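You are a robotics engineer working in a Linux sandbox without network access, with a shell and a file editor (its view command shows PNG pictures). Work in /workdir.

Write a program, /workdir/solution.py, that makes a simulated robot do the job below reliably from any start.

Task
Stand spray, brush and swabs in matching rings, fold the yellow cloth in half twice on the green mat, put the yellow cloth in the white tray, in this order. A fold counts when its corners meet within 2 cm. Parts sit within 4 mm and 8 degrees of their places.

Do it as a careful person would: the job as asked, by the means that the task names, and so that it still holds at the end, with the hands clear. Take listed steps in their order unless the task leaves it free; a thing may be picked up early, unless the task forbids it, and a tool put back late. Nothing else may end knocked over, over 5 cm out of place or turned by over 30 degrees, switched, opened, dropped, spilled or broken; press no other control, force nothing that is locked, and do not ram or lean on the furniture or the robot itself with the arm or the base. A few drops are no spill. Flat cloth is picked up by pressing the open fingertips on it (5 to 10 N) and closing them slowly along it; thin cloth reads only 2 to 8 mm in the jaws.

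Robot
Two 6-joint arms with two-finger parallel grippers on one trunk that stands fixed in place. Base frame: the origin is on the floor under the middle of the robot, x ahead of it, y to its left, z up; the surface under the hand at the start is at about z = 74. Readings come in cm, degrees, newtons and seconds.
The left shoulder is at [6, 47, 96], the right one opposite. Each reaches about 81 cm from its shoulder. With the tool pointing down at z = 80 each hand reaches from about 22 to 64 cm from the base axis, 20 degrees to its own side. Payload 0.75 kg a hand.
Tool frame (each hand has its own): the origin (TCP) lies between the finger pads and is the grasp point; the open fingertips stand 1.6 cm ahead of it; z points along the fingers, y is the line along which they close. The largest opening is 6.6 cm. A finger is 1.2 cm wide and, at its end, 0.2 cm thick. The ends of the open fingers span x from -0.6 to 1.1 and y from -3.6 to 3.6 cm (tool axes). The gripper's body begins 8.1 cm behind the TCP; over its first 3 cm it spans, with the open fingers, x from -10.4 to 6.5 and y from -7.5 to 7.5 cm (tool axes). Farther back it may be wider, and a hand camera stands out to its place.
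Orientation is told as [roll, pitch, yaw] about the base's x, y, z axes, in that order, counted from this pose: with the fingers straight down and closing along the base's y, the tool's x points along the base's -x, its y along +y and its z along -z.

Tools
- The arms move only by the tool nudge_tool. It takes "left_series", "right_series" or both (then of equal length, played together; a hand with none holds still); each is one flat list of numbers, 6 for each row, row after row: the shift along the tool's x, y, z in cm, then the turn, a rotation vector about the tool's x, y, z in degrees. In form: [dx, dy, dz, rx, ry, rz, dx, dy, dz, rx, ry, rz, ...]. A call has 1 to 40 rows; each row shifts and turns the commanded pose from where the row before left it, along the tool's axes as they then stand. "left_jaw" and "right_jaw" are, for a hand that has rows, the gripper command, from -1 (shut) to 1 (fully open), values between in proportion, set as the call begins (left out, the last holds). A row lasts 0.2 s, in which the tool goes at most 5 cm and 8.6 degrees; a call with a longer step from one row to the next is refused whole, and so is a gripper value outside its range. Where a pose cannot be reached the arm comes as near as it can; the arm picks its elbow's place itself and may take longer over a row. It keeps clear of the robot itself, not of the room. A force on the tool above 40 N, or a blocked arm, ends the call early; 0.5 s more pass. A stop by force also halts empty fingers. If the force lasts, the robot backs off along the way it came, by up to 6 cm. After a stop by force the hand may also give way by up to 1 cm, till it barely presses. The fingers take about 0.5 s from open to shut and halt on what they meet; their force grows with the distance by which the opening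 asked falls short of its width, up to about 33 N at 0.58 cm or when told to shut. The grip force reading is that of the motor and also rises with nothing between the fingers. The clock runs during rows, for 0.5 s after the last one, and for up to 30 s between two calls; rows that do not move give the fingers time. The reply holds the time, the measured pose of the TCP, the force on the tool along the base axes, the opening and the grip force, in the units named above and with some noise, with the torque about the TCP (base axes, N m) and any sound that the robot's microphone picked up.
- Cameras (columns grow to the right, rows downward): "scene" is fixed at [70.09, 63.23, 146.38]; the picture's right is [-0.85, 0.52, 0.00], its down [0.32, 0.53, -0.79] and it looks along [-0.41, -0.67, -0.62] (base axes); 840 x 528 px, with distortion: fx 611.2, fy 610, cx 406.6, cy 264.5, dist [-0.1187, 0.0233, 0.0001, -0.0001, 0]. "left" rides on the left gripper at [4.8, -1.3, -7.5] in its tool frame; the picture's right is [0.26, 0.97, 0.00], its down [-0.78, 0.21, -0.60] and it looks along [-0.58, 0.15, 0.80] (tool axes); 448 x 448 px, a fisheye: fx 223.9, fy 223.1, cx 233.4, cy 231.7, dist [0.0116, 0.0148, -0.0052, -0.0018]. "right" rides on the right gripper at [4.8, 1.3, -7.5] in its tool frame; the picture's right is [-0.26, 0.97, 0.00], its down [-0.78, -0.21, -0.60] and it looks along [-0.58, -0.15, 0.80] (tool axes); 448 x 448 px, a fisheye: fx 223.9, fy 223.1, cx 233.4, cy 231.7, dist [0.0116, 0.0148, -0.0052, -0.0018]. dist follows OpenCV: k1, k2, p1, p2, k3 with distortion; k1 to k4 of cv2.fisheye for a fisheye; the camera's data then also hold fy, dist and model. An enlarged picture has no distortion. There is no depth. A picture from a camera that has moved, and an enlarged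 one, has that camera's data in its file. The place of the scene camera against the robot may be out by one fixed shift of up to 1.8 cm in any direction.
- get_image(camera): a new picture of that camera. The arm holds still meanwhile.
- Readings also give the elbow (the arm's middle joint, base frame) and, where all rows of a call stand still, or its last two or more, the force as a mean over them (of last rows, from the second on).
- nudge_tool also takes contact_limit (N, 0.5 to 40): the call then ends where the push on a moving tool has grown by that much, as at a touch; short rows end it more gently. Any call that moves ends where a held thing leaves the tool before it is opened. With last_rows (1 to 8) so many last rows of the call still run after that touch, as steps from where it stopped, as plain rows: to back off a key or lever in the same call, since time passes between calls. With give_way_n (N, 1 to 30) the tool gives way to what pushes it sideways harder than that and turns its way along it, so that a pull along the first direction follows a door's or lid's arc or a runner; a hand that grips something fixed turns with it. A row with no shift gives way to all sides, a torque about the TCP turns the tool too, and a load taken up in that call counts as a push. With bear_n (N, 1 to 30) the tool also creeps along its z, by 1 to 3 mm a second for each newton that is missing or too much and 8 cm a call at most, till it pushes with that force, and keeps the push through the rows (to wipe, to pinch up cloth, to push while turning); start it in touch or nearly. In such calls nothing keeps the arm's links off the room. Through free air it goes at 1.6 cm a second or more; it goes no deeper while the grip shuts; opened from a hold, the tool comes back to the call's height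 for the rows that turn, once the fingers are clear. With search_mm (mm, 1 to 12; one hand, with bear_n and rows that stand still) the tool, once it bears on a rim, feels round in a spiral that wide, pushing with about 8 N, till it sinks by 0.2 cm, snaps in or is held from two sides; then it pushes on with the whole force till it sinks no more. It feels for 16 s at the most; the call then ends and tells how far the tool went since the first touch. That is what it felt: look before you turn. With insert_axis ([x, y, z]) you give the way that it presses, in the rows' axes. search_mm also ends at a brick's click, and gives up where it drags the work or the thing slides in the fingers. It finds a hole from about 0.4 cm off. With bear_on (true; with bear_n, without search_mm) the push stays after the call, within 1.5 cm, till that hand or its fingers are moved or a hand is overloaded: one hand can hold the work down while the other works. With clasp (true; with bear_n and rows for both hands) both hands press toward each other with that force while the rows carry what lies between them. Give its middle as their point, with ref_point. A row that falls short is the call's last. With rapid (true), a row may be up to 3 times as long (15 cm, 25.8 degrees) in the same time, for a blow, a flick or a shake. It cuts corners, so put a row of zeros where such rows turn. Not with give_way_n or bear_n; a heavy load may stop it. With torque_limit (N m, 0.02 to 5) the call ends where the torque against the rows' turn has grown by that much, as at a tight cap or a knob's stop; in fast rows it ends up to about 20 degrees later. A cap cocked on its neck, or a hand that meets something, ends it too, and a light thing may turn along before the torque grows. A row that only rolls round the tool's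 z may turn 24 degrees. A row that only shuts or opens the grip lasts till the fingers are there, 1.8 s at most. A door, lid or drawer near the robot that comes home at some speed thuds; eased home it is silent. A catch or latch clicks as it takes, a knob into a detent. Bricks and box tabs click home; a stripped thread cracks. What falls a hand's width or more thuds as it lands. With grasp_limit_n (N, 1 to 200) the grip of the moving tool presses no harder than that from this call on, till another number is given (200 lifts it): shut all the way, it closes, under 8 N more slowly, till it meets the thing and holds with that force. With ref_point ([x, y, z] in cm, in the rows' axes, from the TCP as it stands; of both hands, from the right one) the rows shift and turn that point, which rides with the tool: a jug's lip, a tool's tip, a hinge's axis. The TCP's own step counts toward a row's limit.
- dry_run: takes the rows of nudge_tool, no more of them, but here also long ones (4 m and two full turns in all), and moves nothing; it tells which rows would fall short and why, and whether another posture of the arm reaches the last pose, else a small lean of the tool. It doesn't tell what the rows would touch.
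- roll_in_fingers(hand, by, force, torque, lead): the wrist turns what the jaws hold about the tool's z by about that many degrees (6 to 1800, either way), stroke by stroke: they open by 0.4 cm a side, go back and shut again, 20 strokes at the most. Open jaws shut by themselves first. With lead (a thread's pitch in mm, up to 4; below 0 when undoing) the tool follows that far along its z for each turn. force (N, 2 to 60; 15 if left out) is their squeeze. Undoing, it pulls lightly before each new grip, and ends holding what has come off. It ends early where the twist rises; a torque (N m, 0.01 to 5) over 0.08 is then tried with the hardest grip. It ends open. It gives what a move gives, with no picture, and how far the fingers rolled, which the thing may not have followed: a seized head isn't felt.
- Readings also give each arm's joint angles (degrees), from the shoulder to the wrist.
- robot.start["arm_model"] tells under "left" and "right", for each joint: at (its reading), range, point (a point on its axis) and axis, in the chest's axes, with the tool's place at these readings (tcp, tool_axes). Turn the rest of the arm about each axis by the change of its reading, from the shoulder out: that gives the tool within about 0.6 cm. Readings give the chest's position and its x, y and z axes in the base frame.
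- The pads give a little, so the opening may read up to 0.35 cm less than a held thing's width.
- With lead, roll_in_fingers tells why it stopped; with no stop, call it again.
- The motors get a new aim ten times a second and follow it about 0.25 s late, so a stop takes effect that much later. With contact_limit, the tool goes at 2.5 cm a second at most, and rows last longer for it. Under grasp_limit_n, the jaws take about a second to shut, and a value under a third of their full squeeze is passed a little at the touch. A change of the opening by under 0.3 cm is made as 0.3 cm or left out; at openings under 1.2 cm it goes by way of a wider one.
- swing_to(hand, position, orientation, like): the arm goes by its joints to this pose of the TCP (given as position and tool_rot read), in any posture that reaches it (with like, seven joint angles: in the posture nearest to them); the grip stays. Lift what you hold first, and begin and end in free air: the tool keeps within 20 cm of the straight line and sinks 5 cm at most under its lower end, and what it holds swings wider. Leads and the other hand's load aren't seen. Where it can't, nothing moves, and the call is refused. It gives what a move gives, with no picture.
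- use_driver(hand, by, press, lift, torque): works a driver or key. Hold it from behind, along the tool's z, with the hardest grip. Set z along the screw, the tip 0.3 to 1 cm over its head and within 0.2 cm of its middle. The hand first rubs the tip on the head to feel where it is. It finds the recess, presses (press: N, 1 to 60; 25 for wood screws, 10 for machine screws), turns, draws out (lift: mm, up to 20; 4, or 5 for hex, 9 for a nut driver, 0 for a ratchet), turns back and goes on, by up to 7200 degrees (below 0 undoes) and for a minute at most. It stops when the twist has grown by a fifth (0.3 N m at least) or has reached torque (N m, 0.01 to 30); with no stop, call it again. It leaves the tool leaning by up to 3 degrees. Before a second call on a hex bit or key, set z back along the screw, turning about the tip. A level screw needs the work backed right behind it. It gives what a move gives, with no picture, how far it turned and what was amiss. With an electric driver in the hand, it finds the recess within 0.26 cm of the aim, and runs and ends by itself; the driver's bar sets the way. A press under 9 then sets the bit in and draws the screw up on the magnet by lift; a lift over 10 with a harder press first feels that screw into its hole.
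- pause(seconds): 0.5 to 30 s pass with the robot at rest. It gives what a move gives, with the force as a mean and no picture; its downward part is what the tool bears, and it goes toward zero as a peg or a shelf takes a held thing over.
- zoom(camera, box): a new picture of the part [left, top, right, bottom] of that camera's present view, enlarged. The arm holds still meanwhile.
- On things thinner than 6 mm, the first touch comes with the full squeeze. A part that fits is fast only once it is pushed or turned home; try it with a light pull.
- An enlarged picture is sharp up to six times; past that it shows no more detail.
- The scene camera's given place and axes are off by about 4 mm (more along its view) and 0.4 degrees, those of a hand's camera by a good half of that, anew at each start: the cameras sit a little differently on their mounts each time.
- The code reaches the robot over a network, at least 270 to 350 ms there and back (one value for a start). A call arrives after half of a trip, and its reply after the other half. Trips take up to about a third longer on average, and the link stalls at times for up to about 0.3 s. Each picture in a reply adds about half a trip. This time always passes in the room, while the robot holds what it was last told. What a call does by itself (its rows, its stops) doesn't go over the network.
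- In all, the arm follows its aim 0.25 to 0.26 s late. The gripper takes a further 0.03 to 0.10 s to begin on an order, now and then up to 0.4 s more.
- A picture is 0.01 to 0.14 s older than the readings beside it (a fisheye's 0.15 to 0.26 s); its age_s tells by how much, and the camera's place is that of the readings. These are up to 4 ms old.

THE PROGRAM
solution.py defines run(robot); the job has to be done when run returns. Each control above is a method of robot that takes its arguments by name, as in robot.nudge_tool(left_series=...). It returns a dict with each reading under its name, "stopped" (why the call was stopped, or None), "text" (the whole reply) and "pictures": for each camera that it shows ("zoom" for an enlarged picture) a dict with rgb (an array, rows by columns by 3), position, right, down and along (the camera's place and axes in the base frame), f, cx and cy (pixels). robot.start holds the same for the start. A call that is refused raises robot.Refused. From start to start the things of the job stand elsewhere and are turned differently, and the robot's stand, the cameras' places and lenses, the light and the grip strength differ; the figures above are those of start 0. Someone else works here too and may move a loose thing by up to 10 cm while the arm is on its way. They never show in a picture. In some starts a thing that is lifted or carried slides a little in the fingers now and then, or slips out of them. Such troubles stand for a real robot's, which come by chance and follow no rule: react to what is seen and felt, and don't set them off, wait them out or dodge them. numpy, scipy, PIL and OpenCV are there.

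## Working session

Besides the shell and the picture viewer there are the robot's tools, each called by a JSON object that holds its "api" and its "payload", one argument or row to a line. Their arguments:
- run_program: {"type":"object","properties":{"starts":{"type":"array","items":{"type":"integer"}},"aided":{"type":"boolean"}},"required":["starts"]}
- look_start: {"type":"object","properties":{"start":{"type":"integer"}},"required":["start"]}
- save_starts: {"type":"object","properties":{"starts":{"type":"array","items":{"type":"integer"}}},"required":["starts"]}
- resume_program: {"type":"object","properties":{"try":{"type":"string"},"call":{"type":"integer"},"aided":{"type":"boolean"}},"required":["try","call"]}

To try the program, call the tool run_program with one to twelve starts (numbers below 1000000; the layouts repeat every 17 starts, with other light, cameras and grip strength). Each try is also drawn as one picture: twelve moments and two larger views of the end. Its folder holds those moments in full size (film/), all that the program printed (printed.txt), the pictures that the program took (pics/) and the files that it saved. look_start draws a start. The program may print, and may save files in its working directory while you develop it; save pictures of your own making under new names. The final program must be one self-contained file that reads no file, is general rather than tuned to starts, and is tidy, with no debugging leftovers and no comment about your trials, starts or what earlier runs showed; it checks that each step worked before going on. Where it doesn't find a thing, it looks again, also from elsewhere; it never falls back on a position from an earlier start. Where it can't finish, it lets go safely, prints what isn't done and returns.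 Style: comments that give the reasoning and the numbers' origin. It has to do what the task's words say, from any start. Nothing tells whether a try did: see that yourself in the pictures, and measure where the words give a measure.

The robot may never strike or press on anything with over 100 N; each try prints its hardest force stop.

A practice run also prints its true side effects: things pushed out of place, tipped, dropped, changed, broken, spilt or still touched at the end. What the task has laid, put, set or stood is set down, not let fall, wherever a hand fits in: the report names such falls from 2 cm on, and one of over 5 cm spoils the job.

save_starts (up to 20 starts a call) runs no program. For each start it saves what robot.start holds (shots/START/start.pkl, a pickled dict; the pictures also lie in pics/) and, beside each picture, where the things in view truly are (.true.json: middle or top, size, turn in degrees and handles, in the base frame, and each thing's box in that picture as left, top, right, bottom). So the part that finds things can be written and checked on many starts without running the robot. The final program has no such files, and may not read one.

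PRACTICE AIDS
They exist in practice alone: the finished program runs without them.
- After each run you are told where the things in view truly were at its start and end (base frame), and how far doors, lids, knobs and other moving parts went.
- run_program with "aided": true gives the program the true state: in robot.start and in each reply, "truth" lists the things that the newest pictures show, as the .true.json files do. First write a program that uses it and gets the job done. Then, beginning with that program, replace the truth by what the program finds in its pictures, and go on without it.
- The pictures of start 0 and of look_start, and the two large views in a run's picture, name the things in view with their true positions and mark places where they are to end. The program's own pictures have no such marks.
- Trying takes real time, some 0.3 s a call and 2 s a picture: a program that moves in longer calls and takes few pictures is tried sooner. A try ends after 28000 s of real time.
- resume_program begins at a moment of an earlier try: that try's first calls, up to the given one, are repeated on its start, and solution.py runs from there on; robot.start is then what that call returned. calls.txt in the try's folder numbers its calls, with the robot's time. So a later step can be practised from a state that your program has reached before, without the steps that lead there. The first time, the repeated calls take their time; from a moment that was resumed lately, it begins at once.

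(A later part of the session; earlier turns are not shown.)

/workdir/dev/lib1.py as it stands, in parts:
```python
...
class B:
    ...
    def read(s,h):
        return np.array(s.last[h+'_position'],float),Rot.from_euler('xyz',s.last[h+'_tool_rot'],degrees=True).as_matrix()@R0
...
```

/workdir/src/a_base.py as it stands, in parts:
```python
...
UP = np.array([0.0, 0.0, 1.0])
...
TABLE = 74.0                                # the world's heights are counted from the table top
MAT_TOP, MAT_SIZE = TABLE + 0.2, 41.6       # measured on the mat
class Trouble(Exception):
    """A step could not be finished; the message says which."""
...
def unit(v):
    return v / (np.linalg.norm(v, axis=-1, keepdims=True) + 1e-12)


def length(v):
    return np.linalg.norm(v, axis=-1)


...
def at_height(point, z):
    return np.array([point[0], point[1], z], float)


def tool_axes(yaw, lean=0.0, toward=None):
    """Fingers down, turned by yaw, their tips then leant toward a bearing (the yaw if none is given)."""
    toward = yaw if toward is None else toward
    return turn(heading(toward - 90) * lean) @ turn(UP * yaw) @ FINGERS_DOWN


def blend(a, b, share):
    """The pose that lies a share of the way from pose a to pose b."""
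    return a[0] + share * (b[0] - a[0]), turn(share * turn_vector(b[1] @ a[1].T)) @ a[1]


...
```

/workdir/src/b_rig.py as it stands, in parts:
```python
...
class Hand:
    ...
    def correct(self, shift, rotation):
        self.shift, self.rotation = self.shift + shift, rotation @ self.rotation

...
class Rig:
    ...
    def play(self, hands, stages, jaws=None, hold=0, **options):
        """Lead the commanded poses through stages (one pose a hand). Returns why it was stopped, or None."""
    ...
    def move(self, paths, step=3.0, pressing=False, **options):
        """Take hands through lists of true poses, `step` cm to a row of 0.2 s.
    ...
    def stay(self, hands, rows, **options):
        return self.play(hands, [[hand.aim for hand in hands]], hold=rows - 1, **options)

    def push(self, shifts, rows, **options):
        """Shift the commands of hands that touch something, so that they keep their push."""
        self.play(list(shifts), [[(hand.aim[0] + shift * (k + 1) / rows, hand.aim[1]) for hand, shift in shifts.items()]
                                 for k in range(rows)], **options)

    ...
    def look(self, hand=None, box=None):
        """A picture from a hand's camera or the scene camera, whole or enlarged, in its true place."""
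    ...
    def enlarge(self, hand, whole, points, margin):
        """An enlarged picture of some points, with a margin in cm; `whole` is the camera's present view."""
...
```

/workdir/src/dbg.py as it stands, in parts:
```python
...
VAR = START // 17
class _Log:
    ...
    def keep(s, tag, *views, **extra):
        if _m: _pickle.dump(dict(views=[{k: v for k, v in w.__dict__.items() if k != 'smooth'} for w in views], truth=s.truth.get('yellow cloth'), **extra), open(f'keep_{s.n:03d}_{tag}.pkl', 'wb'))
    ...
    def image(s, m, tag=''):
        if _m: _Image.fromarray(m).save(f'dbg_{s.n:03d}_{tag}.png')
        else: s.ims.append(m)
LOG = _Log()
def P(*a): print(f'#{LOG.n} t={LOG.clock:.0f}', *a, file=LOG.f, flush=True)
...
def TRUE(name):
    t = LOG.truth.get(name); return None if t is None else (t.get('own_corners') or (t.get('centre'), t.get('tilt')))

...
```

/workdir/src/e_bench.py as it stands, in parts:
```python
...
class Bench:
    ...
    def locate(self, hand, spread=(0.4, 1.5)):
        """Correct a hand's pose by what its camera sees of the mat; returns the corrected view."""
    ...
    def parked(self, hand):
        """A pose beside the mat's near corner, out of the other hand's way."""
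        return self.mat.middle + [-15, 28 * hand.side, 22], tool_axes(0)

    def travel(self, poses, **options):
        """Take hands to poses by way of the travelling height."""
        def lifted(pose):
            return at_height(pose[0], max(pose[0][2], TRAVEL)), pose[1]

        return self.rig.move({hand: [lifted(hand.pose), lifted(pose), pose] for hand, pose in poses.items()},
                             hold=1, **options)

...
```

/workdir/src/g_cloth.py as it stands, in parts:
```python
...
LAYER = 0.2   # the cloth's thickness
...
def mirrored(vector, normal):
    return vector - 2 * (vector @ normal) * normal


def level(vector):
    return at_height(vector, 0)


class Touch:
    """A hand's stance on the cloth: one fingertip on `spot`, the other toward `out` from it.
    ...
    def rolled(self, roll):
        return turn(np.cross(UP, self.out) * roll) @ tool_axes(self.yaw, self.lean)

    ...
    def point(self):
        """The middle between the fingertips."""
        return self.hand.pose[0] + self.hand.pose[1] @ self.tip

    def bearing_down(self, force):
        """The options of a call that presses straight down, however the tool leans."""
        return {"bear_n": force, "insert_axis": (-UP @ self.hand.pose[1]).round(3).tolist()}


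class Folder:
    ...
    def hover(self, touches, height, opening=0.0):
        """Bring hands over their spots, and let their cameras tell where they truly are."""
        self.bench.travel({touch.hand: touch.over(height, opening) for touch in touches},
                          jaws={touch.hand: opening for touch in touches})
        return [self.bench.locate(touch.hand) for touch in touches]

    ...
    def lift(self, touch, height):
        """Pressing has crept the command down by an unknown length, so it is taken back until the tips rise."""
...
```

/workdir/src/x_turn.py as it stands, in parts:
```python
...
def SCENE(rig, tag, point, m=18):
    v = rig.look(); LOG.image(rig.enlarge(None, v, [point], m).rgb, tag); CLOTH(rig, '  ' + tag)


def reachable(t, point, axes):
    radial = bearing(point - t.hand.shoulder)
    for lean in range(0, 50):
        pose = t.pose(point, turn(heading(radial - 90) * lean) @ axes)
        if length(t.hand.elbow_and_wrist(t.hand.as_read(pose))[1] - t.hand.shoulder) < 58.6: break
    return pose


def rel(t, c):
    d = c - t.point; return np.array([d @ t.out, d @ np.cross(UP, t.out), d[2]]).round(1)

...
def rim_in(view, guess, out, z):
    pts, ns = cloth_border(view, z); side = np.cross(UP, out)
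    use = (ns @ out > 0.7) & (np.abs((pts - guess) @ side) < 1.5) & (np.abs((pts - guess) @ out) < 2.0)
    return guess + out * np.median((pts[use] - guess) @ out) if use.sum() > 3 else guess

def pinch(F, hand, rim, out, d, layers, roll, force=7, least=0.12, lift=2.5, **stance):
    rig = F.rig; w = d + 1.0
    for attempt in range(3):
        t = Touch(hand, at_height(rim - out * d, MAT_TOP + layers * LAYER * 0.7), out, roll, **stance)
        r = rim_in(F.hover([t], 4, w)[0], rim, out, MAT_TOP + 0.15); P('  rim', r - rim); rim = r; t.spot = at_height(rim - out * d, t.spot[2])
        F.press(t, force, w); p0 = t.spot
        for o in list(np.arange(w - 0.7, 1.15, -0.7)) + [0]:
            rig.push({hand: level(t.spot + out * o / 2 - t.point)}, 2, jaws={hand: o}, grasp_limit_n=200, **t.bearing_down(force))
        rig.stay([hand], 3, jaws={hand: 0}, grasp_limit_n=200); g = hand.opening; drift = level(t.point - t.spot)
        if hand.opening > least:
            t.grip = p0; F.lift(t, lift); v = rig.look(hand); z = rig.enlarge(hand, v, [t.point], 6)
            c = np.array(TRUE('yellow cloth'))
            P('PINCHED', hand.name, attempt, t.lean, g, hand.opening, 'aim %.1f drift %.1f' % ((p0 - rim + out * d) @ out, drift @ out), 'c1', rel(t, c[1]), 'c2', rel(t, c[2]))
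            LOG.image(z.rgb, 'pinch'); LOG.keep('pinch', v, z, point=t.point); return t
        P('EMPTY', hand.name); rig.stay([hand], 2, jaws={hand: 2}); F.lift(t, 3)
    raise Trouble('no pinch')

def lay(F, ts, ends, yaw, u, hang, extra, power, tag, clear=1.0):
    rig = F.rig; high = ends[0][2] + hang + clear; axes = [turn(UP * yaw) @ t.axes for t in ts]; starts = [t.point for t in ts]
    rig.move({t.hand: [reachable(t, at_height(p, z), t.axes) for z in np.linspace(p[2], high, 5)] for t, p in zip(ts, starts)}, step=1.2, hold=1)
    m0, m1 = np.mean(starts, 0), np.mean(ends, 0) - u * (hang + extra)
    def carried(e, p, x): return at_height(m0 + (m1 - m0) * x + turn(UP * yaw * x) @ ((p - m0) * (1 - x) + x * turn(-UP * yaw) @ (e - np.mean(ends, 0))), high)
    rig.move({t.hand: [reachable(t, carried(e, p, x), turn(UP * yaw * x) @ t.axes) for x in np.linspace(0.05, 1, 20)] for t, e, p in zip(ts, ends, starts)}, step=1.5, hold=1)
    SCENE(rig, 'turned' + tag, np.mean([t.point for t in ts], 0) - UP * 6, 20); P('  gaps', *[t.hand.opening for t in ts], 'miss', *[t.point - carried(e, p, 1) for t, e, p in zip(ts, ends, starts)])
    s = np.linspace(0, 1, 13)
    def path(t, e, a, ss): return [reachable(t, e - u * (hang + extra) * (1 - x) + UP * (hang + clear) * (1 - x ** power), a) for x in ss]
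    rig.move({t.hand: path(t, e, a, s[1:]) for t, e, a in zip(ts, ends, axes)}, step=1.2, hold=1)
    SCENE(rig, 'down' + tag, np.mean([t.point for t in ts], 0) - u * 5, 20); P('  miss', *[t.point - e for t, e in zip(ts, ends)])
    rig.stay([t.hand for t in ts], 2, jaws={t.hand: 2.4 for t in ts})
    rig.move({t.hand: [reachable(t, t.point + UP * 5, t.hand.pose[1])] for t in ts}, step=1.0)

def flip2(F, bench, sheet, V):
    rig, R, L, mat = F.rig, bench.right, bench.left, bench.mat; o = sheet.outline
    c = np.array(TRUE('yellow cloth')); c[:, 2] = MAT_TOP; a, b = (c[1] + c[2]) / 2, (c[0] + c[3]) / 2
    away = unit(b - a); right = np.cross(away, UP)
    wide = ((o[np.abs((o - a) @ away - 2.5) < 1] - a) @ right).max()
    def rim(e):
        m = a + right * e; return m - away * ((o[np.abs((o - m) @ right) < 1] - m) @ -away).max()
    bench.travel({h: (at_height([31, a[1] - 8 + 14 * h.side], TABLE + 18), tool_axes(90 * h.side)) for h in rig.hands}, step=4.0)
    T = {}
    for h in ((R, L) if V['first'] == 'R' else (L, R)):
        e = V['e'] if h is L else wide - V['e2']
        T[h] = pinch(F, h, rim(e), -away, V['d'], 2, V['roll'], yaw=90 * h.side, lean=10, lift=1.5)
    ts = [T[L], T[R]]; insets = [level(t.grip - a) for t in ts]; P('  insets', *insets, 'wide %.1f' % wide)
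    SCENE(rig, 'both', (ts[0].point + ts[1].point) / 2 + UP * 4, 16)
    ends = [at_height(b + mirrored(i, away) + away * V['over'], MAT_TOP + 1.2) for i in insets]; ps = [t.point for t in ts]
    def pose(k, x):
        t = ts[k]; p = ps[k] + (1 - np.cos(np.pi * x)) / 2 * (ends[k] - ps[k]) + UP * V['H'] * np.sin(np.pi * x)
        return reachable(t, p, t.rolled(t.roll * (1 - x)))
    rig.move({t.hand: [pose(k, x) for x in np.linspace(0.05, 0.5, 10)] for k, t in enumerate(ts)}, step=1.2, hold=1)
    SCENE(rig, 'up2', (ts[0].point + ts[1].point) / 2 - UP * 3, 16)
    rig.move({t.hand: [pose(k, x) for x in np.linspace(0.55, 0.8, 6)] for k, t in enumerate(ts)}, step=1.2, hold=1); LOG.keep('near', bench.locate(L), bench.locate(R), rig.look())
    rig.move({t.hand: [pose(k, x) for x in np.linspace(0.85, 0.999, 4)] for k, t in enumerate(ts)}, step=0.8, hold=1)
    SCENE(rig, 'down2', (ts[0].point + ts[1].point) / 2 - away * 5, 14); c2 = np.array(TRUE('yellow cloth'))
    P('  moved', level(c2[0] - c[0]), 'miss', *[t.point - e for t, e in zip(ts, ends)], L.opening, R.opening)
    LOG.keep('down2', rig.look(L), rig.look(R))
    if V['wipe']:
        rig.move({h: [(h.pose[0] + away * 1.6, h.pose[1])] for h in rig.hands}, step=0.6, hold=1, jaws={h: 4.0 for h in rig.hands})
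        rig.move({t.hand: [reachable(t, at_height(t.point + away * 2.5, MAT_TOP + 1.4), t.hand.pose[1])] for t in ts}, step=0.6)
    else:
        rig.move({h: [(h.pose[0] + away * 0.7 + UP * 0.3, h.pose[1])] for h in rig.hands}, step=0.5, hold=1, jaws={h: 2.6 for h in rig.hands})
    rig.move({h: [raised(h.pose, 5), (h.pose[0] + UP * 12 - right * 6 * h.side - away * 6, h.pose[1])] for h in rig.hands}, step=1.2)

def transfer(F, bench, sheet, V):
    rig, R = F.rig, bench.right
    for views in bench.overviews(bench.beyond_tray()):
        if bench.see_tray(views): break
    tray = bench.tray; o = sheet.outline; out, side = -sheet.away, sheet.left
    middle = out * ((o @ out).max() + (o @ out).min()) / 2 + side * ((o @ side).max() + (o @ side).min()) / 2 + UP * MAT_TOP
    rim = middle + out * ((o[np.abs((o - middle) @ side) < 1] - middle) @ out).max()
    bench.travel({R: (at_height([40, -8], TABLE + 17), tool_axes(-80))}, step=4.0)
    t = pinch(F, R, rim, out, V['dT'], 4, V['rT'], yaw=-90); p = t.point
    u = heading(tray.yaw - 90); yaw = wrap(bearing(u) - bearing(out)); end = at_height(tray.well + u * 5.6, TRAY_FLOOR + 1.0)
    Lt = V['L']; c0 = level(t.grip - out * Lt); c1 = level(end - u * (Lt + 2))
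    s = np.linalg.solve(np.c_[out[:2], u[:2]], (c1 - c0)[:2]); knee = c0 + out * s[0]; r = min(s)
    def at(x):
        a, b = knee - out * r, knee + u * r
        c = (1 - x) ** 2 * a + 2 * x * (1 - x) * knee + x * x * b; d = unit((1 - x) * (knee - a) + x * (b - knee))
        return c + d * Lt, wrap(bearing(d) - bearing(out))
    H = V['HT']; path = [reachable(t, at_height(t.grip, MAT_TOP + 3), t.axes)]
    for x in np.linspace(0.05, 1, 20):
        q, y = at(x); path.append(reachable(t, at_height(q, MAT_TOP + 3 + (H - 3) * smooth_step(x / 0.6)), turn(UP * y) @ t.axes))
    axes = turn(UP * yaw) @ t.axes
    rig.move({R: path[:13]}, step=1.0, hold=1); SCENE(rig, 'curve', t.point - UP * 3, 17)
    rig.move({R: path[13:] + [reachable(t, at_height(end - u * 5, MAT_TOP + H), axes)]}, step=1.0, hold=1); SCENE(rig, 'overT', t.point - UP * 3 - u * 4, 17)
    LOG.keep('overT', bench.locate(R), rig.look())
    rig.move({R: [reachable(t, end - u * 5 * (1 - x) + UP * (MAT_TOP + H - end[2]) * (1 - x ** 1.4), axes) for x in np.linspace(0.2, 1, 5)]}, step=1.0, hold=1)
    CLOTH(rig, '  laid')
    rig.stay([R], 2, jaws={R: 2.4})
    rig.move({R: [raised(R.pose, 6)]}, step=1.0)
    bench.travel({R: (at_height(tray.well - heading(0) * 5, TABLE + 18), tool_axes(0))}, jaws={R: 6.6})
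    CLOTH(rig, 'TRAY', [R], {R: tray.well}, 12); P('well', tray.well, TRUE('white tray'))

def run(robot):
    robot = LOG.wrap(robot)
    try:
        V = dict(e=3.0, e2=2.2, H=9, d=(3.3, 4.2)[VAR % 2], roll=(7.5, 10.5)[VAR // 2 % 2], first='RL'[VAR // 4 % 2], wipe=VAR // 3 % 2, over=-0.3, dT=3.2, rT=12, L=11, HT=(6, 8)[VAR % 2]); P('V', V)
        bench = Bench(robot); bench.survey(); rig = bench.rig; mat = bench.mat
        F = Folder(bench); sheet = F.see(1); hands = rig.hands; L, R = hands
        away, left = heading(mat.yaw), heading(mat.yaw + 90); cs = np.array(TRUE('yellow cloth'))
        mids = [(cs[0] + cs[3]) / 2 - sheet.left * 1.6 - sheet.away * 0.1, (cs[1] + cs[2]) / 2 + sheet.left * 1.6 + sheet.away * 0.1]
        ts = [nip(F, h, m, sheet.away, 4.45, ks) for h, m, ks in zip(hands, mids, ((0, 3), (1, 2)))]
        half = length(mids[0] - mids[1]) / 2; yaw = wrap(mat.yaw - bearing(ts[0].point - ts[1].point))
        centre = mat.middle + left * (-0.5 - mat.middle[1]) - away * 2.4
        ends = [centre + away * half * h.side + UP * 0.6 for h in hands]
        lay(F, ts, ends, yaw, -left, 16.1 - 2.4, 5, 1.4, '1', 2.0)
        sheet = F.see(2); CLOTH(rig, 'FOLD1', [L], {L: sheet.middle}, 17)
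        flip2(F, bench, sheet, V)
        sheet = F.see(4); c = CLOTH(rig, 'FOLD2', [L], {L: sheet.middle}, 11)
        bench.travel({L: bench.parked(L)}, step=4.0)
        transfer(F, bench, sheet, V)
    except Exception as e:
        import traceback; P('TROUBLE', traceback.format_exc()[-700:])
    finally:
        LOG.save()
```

View /tmp/m.png

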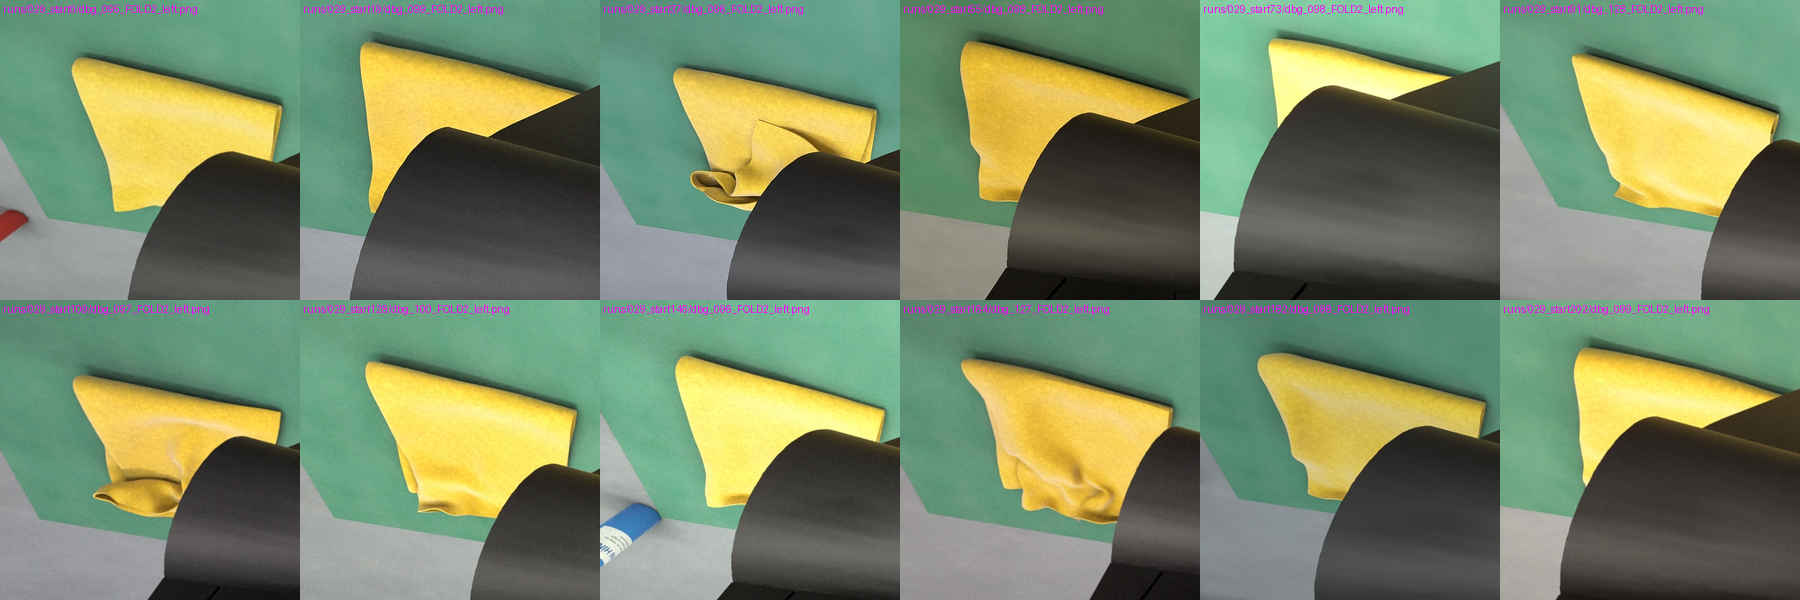

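```bash
cd /workdir/src; cp x_turn.py old/x_turn_029.py; python3 - <<'E'
s=open('x_turn.py').read()
a=s.index('def pinch('); b=s.index('def lay(')
s=s[:a]+'''def stance_at(t, opening, roll, thick):
    """Tip middle and axes with the inner tip over the spot and the lower tip down."""
    r = np.radians(roll); inner = max(thick, opening * np.sin(r))
    return at_height(t.spot + t.out * opening / 2 * np.cos(r), MAT_TOP + inner - opening / 2 * np.sin(r)), t.rolled(roll)

def follow(rig, t, o0, o1, r0, r1, thick, force, lead=0.0):
    hand = t.hand; (p0, a0), (p1, a1) = stance_at(t, o0, r0, thick), stance_at(t, o1, r1, thick)
    shift = level(p1 - t.point) + UP * (p1[2] - p0[2]) - t.out * lead - (a1 - a0) @ t.tip
    goal = hand.aim[0] + shift, a1 @ a0.T @ hand.aim[1]
    rig.play([hand], [[blend(hand.aim, goal, x)] for x in (0.5, 1)], jaws={hand: o1}, grasp_limit_n=200, **t.bearing_down(force))

def pinch(F, hand, rim, out, d, layers, roll, force=7, least=0.12, lift=2.5, lead=0.0, aside=None, **stance):
    rig = F.rig; thick = layers * LAYER * 0.8
    rolls = (lambda o: np.degrees(np.arcsin(min(thick / max(o, 0.1), 0.5))) + 1) if roll == 's' else (lambda o: roll)
    w = (d + 1.0) / np.cos(np.radians(rolls(d + 1)))
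    for attempt in range(3):
        t = Touch(hand, at_height(rim - out * d, MAT_TOP + thick), out, rolls(w), **stance)
        r = rim_in(F.hover([t], 4.5, w)[0], rim, out, MAT_TOP + 0.15) if aside is None else (F.hover([t], 4.5, w), aside())[1]
        P('  rim', r - rim); rim = r; t.spot = at_height(rim - out * d, t.spot[2])
        p, axes = stance_at(t, w, t.roll, thick)
        rig.move({hand: [t.pose(p + UP * 2.5, axes), t.pose(p - UP * 0.2, axes)]}, step=0.6, pressing=True)
        rig.stay([hand], 7, **t.bearing_down(force)); hand.correct(UP * (p[2] - 0.05 - t.point[2]), np.eye(3))
        aim = (t.point - p) @ out; t.spot = t.spot + level(t.point - p); o0 = w; ds = []
        for k, o in enumerate(list(np.arange(w - 0.7, 1.15, -0.7)) + [0]):
            follow(rig, t, o0, o, rolls(o0), rolls(o), thick, force, lead if k == 0 else lead / 3); o0 = o
            ds.append(round(float((t.point - stance_at(t, hand.opening, rolls(o), thick)[0]) @ out), 1))
        rig.stay([hand], 3, jaws={hand: 0}, grasp_limit_n=200); g = hand.opening; t.roll = rolls(0); t.axes = t.rolled(t.roll)
        if hand.opening > least:
            t.grip = t.spot; F.lift(t, lift); v = rig.look(hand); z = rig.enlarge(hand, v, [t.point], 6)
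            c = np.array(TRUE('yellow cloth'))
            P('PINCHED', hand.name, attempt, t.lean, g, hand.opening, 'aim %.1f' % aim, ds, *(('c1', rel(t, c[1]), 'c2', rel(t, c[2])) if layers == 2 else ()))
            LOG.image(z.rgb, 'pinch'); LOG.keep('pinch', v, z, point=t.point); return t
        P('EMPTY', hand.name); rig.stay([hand], 2, jaws={hand: 2}); F.lift(t, 3)
    raise Trouble('no pinch')

def STACK(rig, tag, away, look=True):
    if look: rig.look()
    c = np.array(TRUE('yellow cloth'))[[3, 0, 1, 2]]; d = c - c[0]
    P(tag, 'x', (d @ away).round(1)[1:], 'y', (d @ np.cross(UP, away)).round(1)[1:], 'z', d[1:, 2].round(1), 'max %.1f' % max(length(a - b) for a in c for b in c), 'top', LOG.truth['yellow cloth']['top_z'])

def set_free(F, t, layers, opening, force=3):
    """The pinch in reverse: the rear finger pins the cloth while the front one moves off."""
    rig, hand = F.rig, t.hand; rig.stay([hand], 5, **t.bearing_down(force)); side = hand.pose[1][:, 1] * np.sign(hand.pose[1][:, 1] @ -t.out)
    pin = t.point; z0 = pin[2]; o0 = 0.3
    for o in np.linspace(1.5, opening, 3):
        rig.push({hand: level(pin + side * (o - 0.3) / 2 - t.point) + UP * side[2] * (o - o0) / 2}, 2, jaws={hand: o}, **t.bearing_down(force)); o0 = o
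    P('  freed', hand.name, 'z %.2f' % (z0 - MAT_TOP), level(t.point - side * (opening - 0.3) / 2 - pin)); t.spot = t.point; return pin

'''+s[b:]
a=s.index('def flip2('); b=s.index('def transfer(')
s=s[:a]+'''def flip2(F, bench, sheet, V):
    rig, R, L, mat = F.rig, bench.right, bench.left, bench.mat; o = sheet.outline
    c = np.array(TRUE('yellow cloth')); c[:, 2] = MAT_TOP; a, b = (c[1] + c[2]) / 2, (c[0] + c[3]) / 2
    away = unit(b - a); right = np.cross(away, UP)
    wide = ((o[np.abs((o - a) @ away - 2.5) < 1] - a) @ right).max()
    def rim(e):
        m = a + right * e; return m - away * ((o[np.abs((o - m) @ right) < 1] - m) @ -away).max()
    bench.travel({h: (at_height([31, a[1] - 8 + 14 * h.side], TABLE + 18), tool_axes(90 * h.side)) for h in rig.hands}, step=4.0)
    tR = pinch(F, R, rim(wide - V['e2']), -away, V['d'], 2, V['roll'], yaw=-90, lean=10, lift=1.0)
    rig.move({R: [tR.pose(at_height(tR.grip + away * V['pre'][0], MAT_TOP + V['pre'][1]), tR.axes)]}, step=1.0, hold=1)
    def aside():
        k = np.array(TRUE('yellow cloth')); P('  corner', k[1] - c[1], k[2] - c[2]); LOG.keep('hoverL', rig.look(L), rig.look(R), rig.look())
        return rim(V['e']) + right * ((k[1] + k[2]) / 2 - a) @ np.outer(right, right) if False else rim(V['e']) + right * (((k[1] + k[2]) / 2 - a) @ right)
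    tL = pinch(F, L, rim(V['e']), -away, V['d'], 2, V['roll'], yaw=90, lean=10, lift=1.0, aside=aside)
    k = np.array(TRUE('yellow cloth')); ts = [tL, tR]; insets = [level(t.grip - a) for t in ts]
    lateral = (tL.point - (k[1] + k[2]) / 2) @ right; slide = lateral - insets[0] @ right; insets[0] = insets[0] + right * slide
    P('  insets', *insets, 'wide %.1f slide %.1f' % (wide, slide))
    SCENE(rig, 'both', (ts[0].point + ts[1].point) / 2 + UP * 4, 16)
    ps = [t.point for t in ts]
    def targets(b): return [at_height(b + mirrored(i, away) + away * V['over'], MAT_TOP + 1.1) for i in insets]
    ends = targets(b)
    def pose(k, x):
        t = ts[k]; f = x if x < 0.5 else 0.5 + np.sin(np.pi * (x - 0.5)) / 2
        return reachable(t, ps[k] + f * (ends[k] - ps[k]) + UP * V['H'] * np.sin(np.pi * x), t.rolled(t.roll))
    rig.move({t.hand: [pose(k, x) for x in np.linspace(0.05, 0.8, 16)] for k, t in enumerate(ts)}, step=1.2, hold=1); LOG.keep('near', bench.locate(L), bench.locate(R), rig.look())
    c2 = np.array(TRUE('yellow cloth')); ends = targets((c2[0] + c2[3]) / 2)
    rig.move({t.hand: [pose(k, x) for x in np.linspace(0.85, 0.999, 4)] for k, t in enumerate(ts)}, step=0.8, hold=1)
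    SCENE(rig, 'down2', (ts[0].point + ts[1].point) / 2 - away * 5, 14)
    P('  moved', level(c2[0] - c[0]), 'miss', *[t.point - e for t, e in zip(ts, ends)], L.opening, R.opening)
    for t in ts: set_free(F, t, 4, 4.5)
    STACK(rig, 'FREED', away)
    for t in ts: F.lift(t, 1.0)
    rig.move({t.hand: [reachable(t, at_height(t.point + away * V['fwd'], MAT_TOP + 6), t.hand.pose[1])] for t in ts}, step=0.8)
    rig.move({h: [(h.pose[0] + UP * 7 - right * 6 * h.side - away * 6, h.pose[1])] for h in rig.hands}, step=2)
    return away

TRIALS = dict(B=(12, 3.2, 3, 0.5), C=(7, 3.2, 5, 0.3), D=('s', 3.2, 5, 0.3), E=(35, 1.8, 4, 0.3), F=(20, 2.2, 4, 0.3), G=(4, 4.4, 6, 0.3), H=(42, 1.2, 4, 0.0), I=(12, 2.0, 4, 0.5), J=(25, 3.2, 4, 0.6))

def trial(F, bench, name, away):
    rig, R = F.rig, bench.right; roll, d, force, lead = TRIALS[name]; out = -away; side = np.cross(UP, away)
    centre = np.array(LOG.truth['yellow cloth']['centre']); rim = at_height(centre + out * 8.2, MAT_TOP)
    before = np.array(TRUE('yellow cloth'))[[3, 0, 1, 2]] @ away
    t = pinch(F, R, rim, out, d, 4, roll, force, lead=lead, yaw=-90, lift=1.0)
    mid = np.array(TRUE('yellow cloth'))[[3, 0, 1, 2]] @ away - before
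    rig.move({R: [reachable(t, at_height(t.grip + out * x, MAT_TOP + z), t.axes) for x, z in ((0, 3), (1.5, 6), (4, 5), (4.5, 1.0))]}, step=1.0, hold=1)
    rig.stay([R], 2, jaws={R: 2.6}); rig.move({R: [(R.pose[0] + out * 1.0 + UP * 2, R.pose[1]), (R.pose[0] + out * 1.0 + UP * 6, R.pose[1])]}, step=1.0)
    v = rig.look(R); LOG.image(rig.enlarge(R, v, [centre + out * 4], 12).rgb, 'trial')
    after = np.array(TRUE('yellow cloth'))[[3, 0, 1, 2]] @ away - before
    P('TRIAL', name, 'pinch', mid.round(1), 'end', (after - after[0]).round(1)[1:], 'moved %.1f' % after[0]); STACK(rig, '  st', away, False)

'''+s[b:]
a=s.index("        V = dict(");b=s.index("; P('V', V)")
s=s[:a]+"        V = dict(e=3.0, e2=2.4, H=9, d=(4.2, 3.6)[VAR // 6 % 2], roll=(10.5, 14, 's')[VAR % 3], pre=((0, 1.5), (1.5, 3))[VAR // 3 % 2], fwd=(0, 3)[VAR % 2], over=0.0)"+s[b:]
a=s.index("        flip2(F, bench, sheet, V)");b=s.index("    except Exception")
s=s[:a]+'''        away = flip2(F, bench, sheet, V)
        bench.travel({L: (mat.middle + [4, 20 - mat.middle[1], 16], tool_axes(0)), R: (at_height([40, -12], TABLE + 17), tool_axes(-80))}, step=4.0, jaws={L: 6.6})
        v = rig.look(L); c = np.array(TRUE('yellow cloth')); z = rig.enlarge(L, v, [c.mean(0) - [5, 5, 0]], 10); LOG.image(z.rgb, 'FOLD2_left'); LOG.keep('FOLD2', v, z, rig.look()); STACK(rig, 'FOLD2', away, False)
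        bench.travel({L: bench.parked(L)}, step=4.0)
        for k in range(3): trial(F, bench, list(TRIALS)[(VAR + 3 * k + VAR // 9) % 9], away)
'''+s[b:]
open('x_turn.py','w').write(s)
E
./mk.sh b_rig.py c_mat.py d_solids.py e_bench.py f_items.py g_cloth.py x_turn.py; python3 -c "
print([17*v+l for v,l in enumerate([1,8,13,14,16,0,2,3,4,5,6,7])])"
```

```text
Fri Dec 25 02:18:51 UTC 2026
[1, 25, 47, 65, 84, 85, 104, 122, 140, 158, 176, 194]
```

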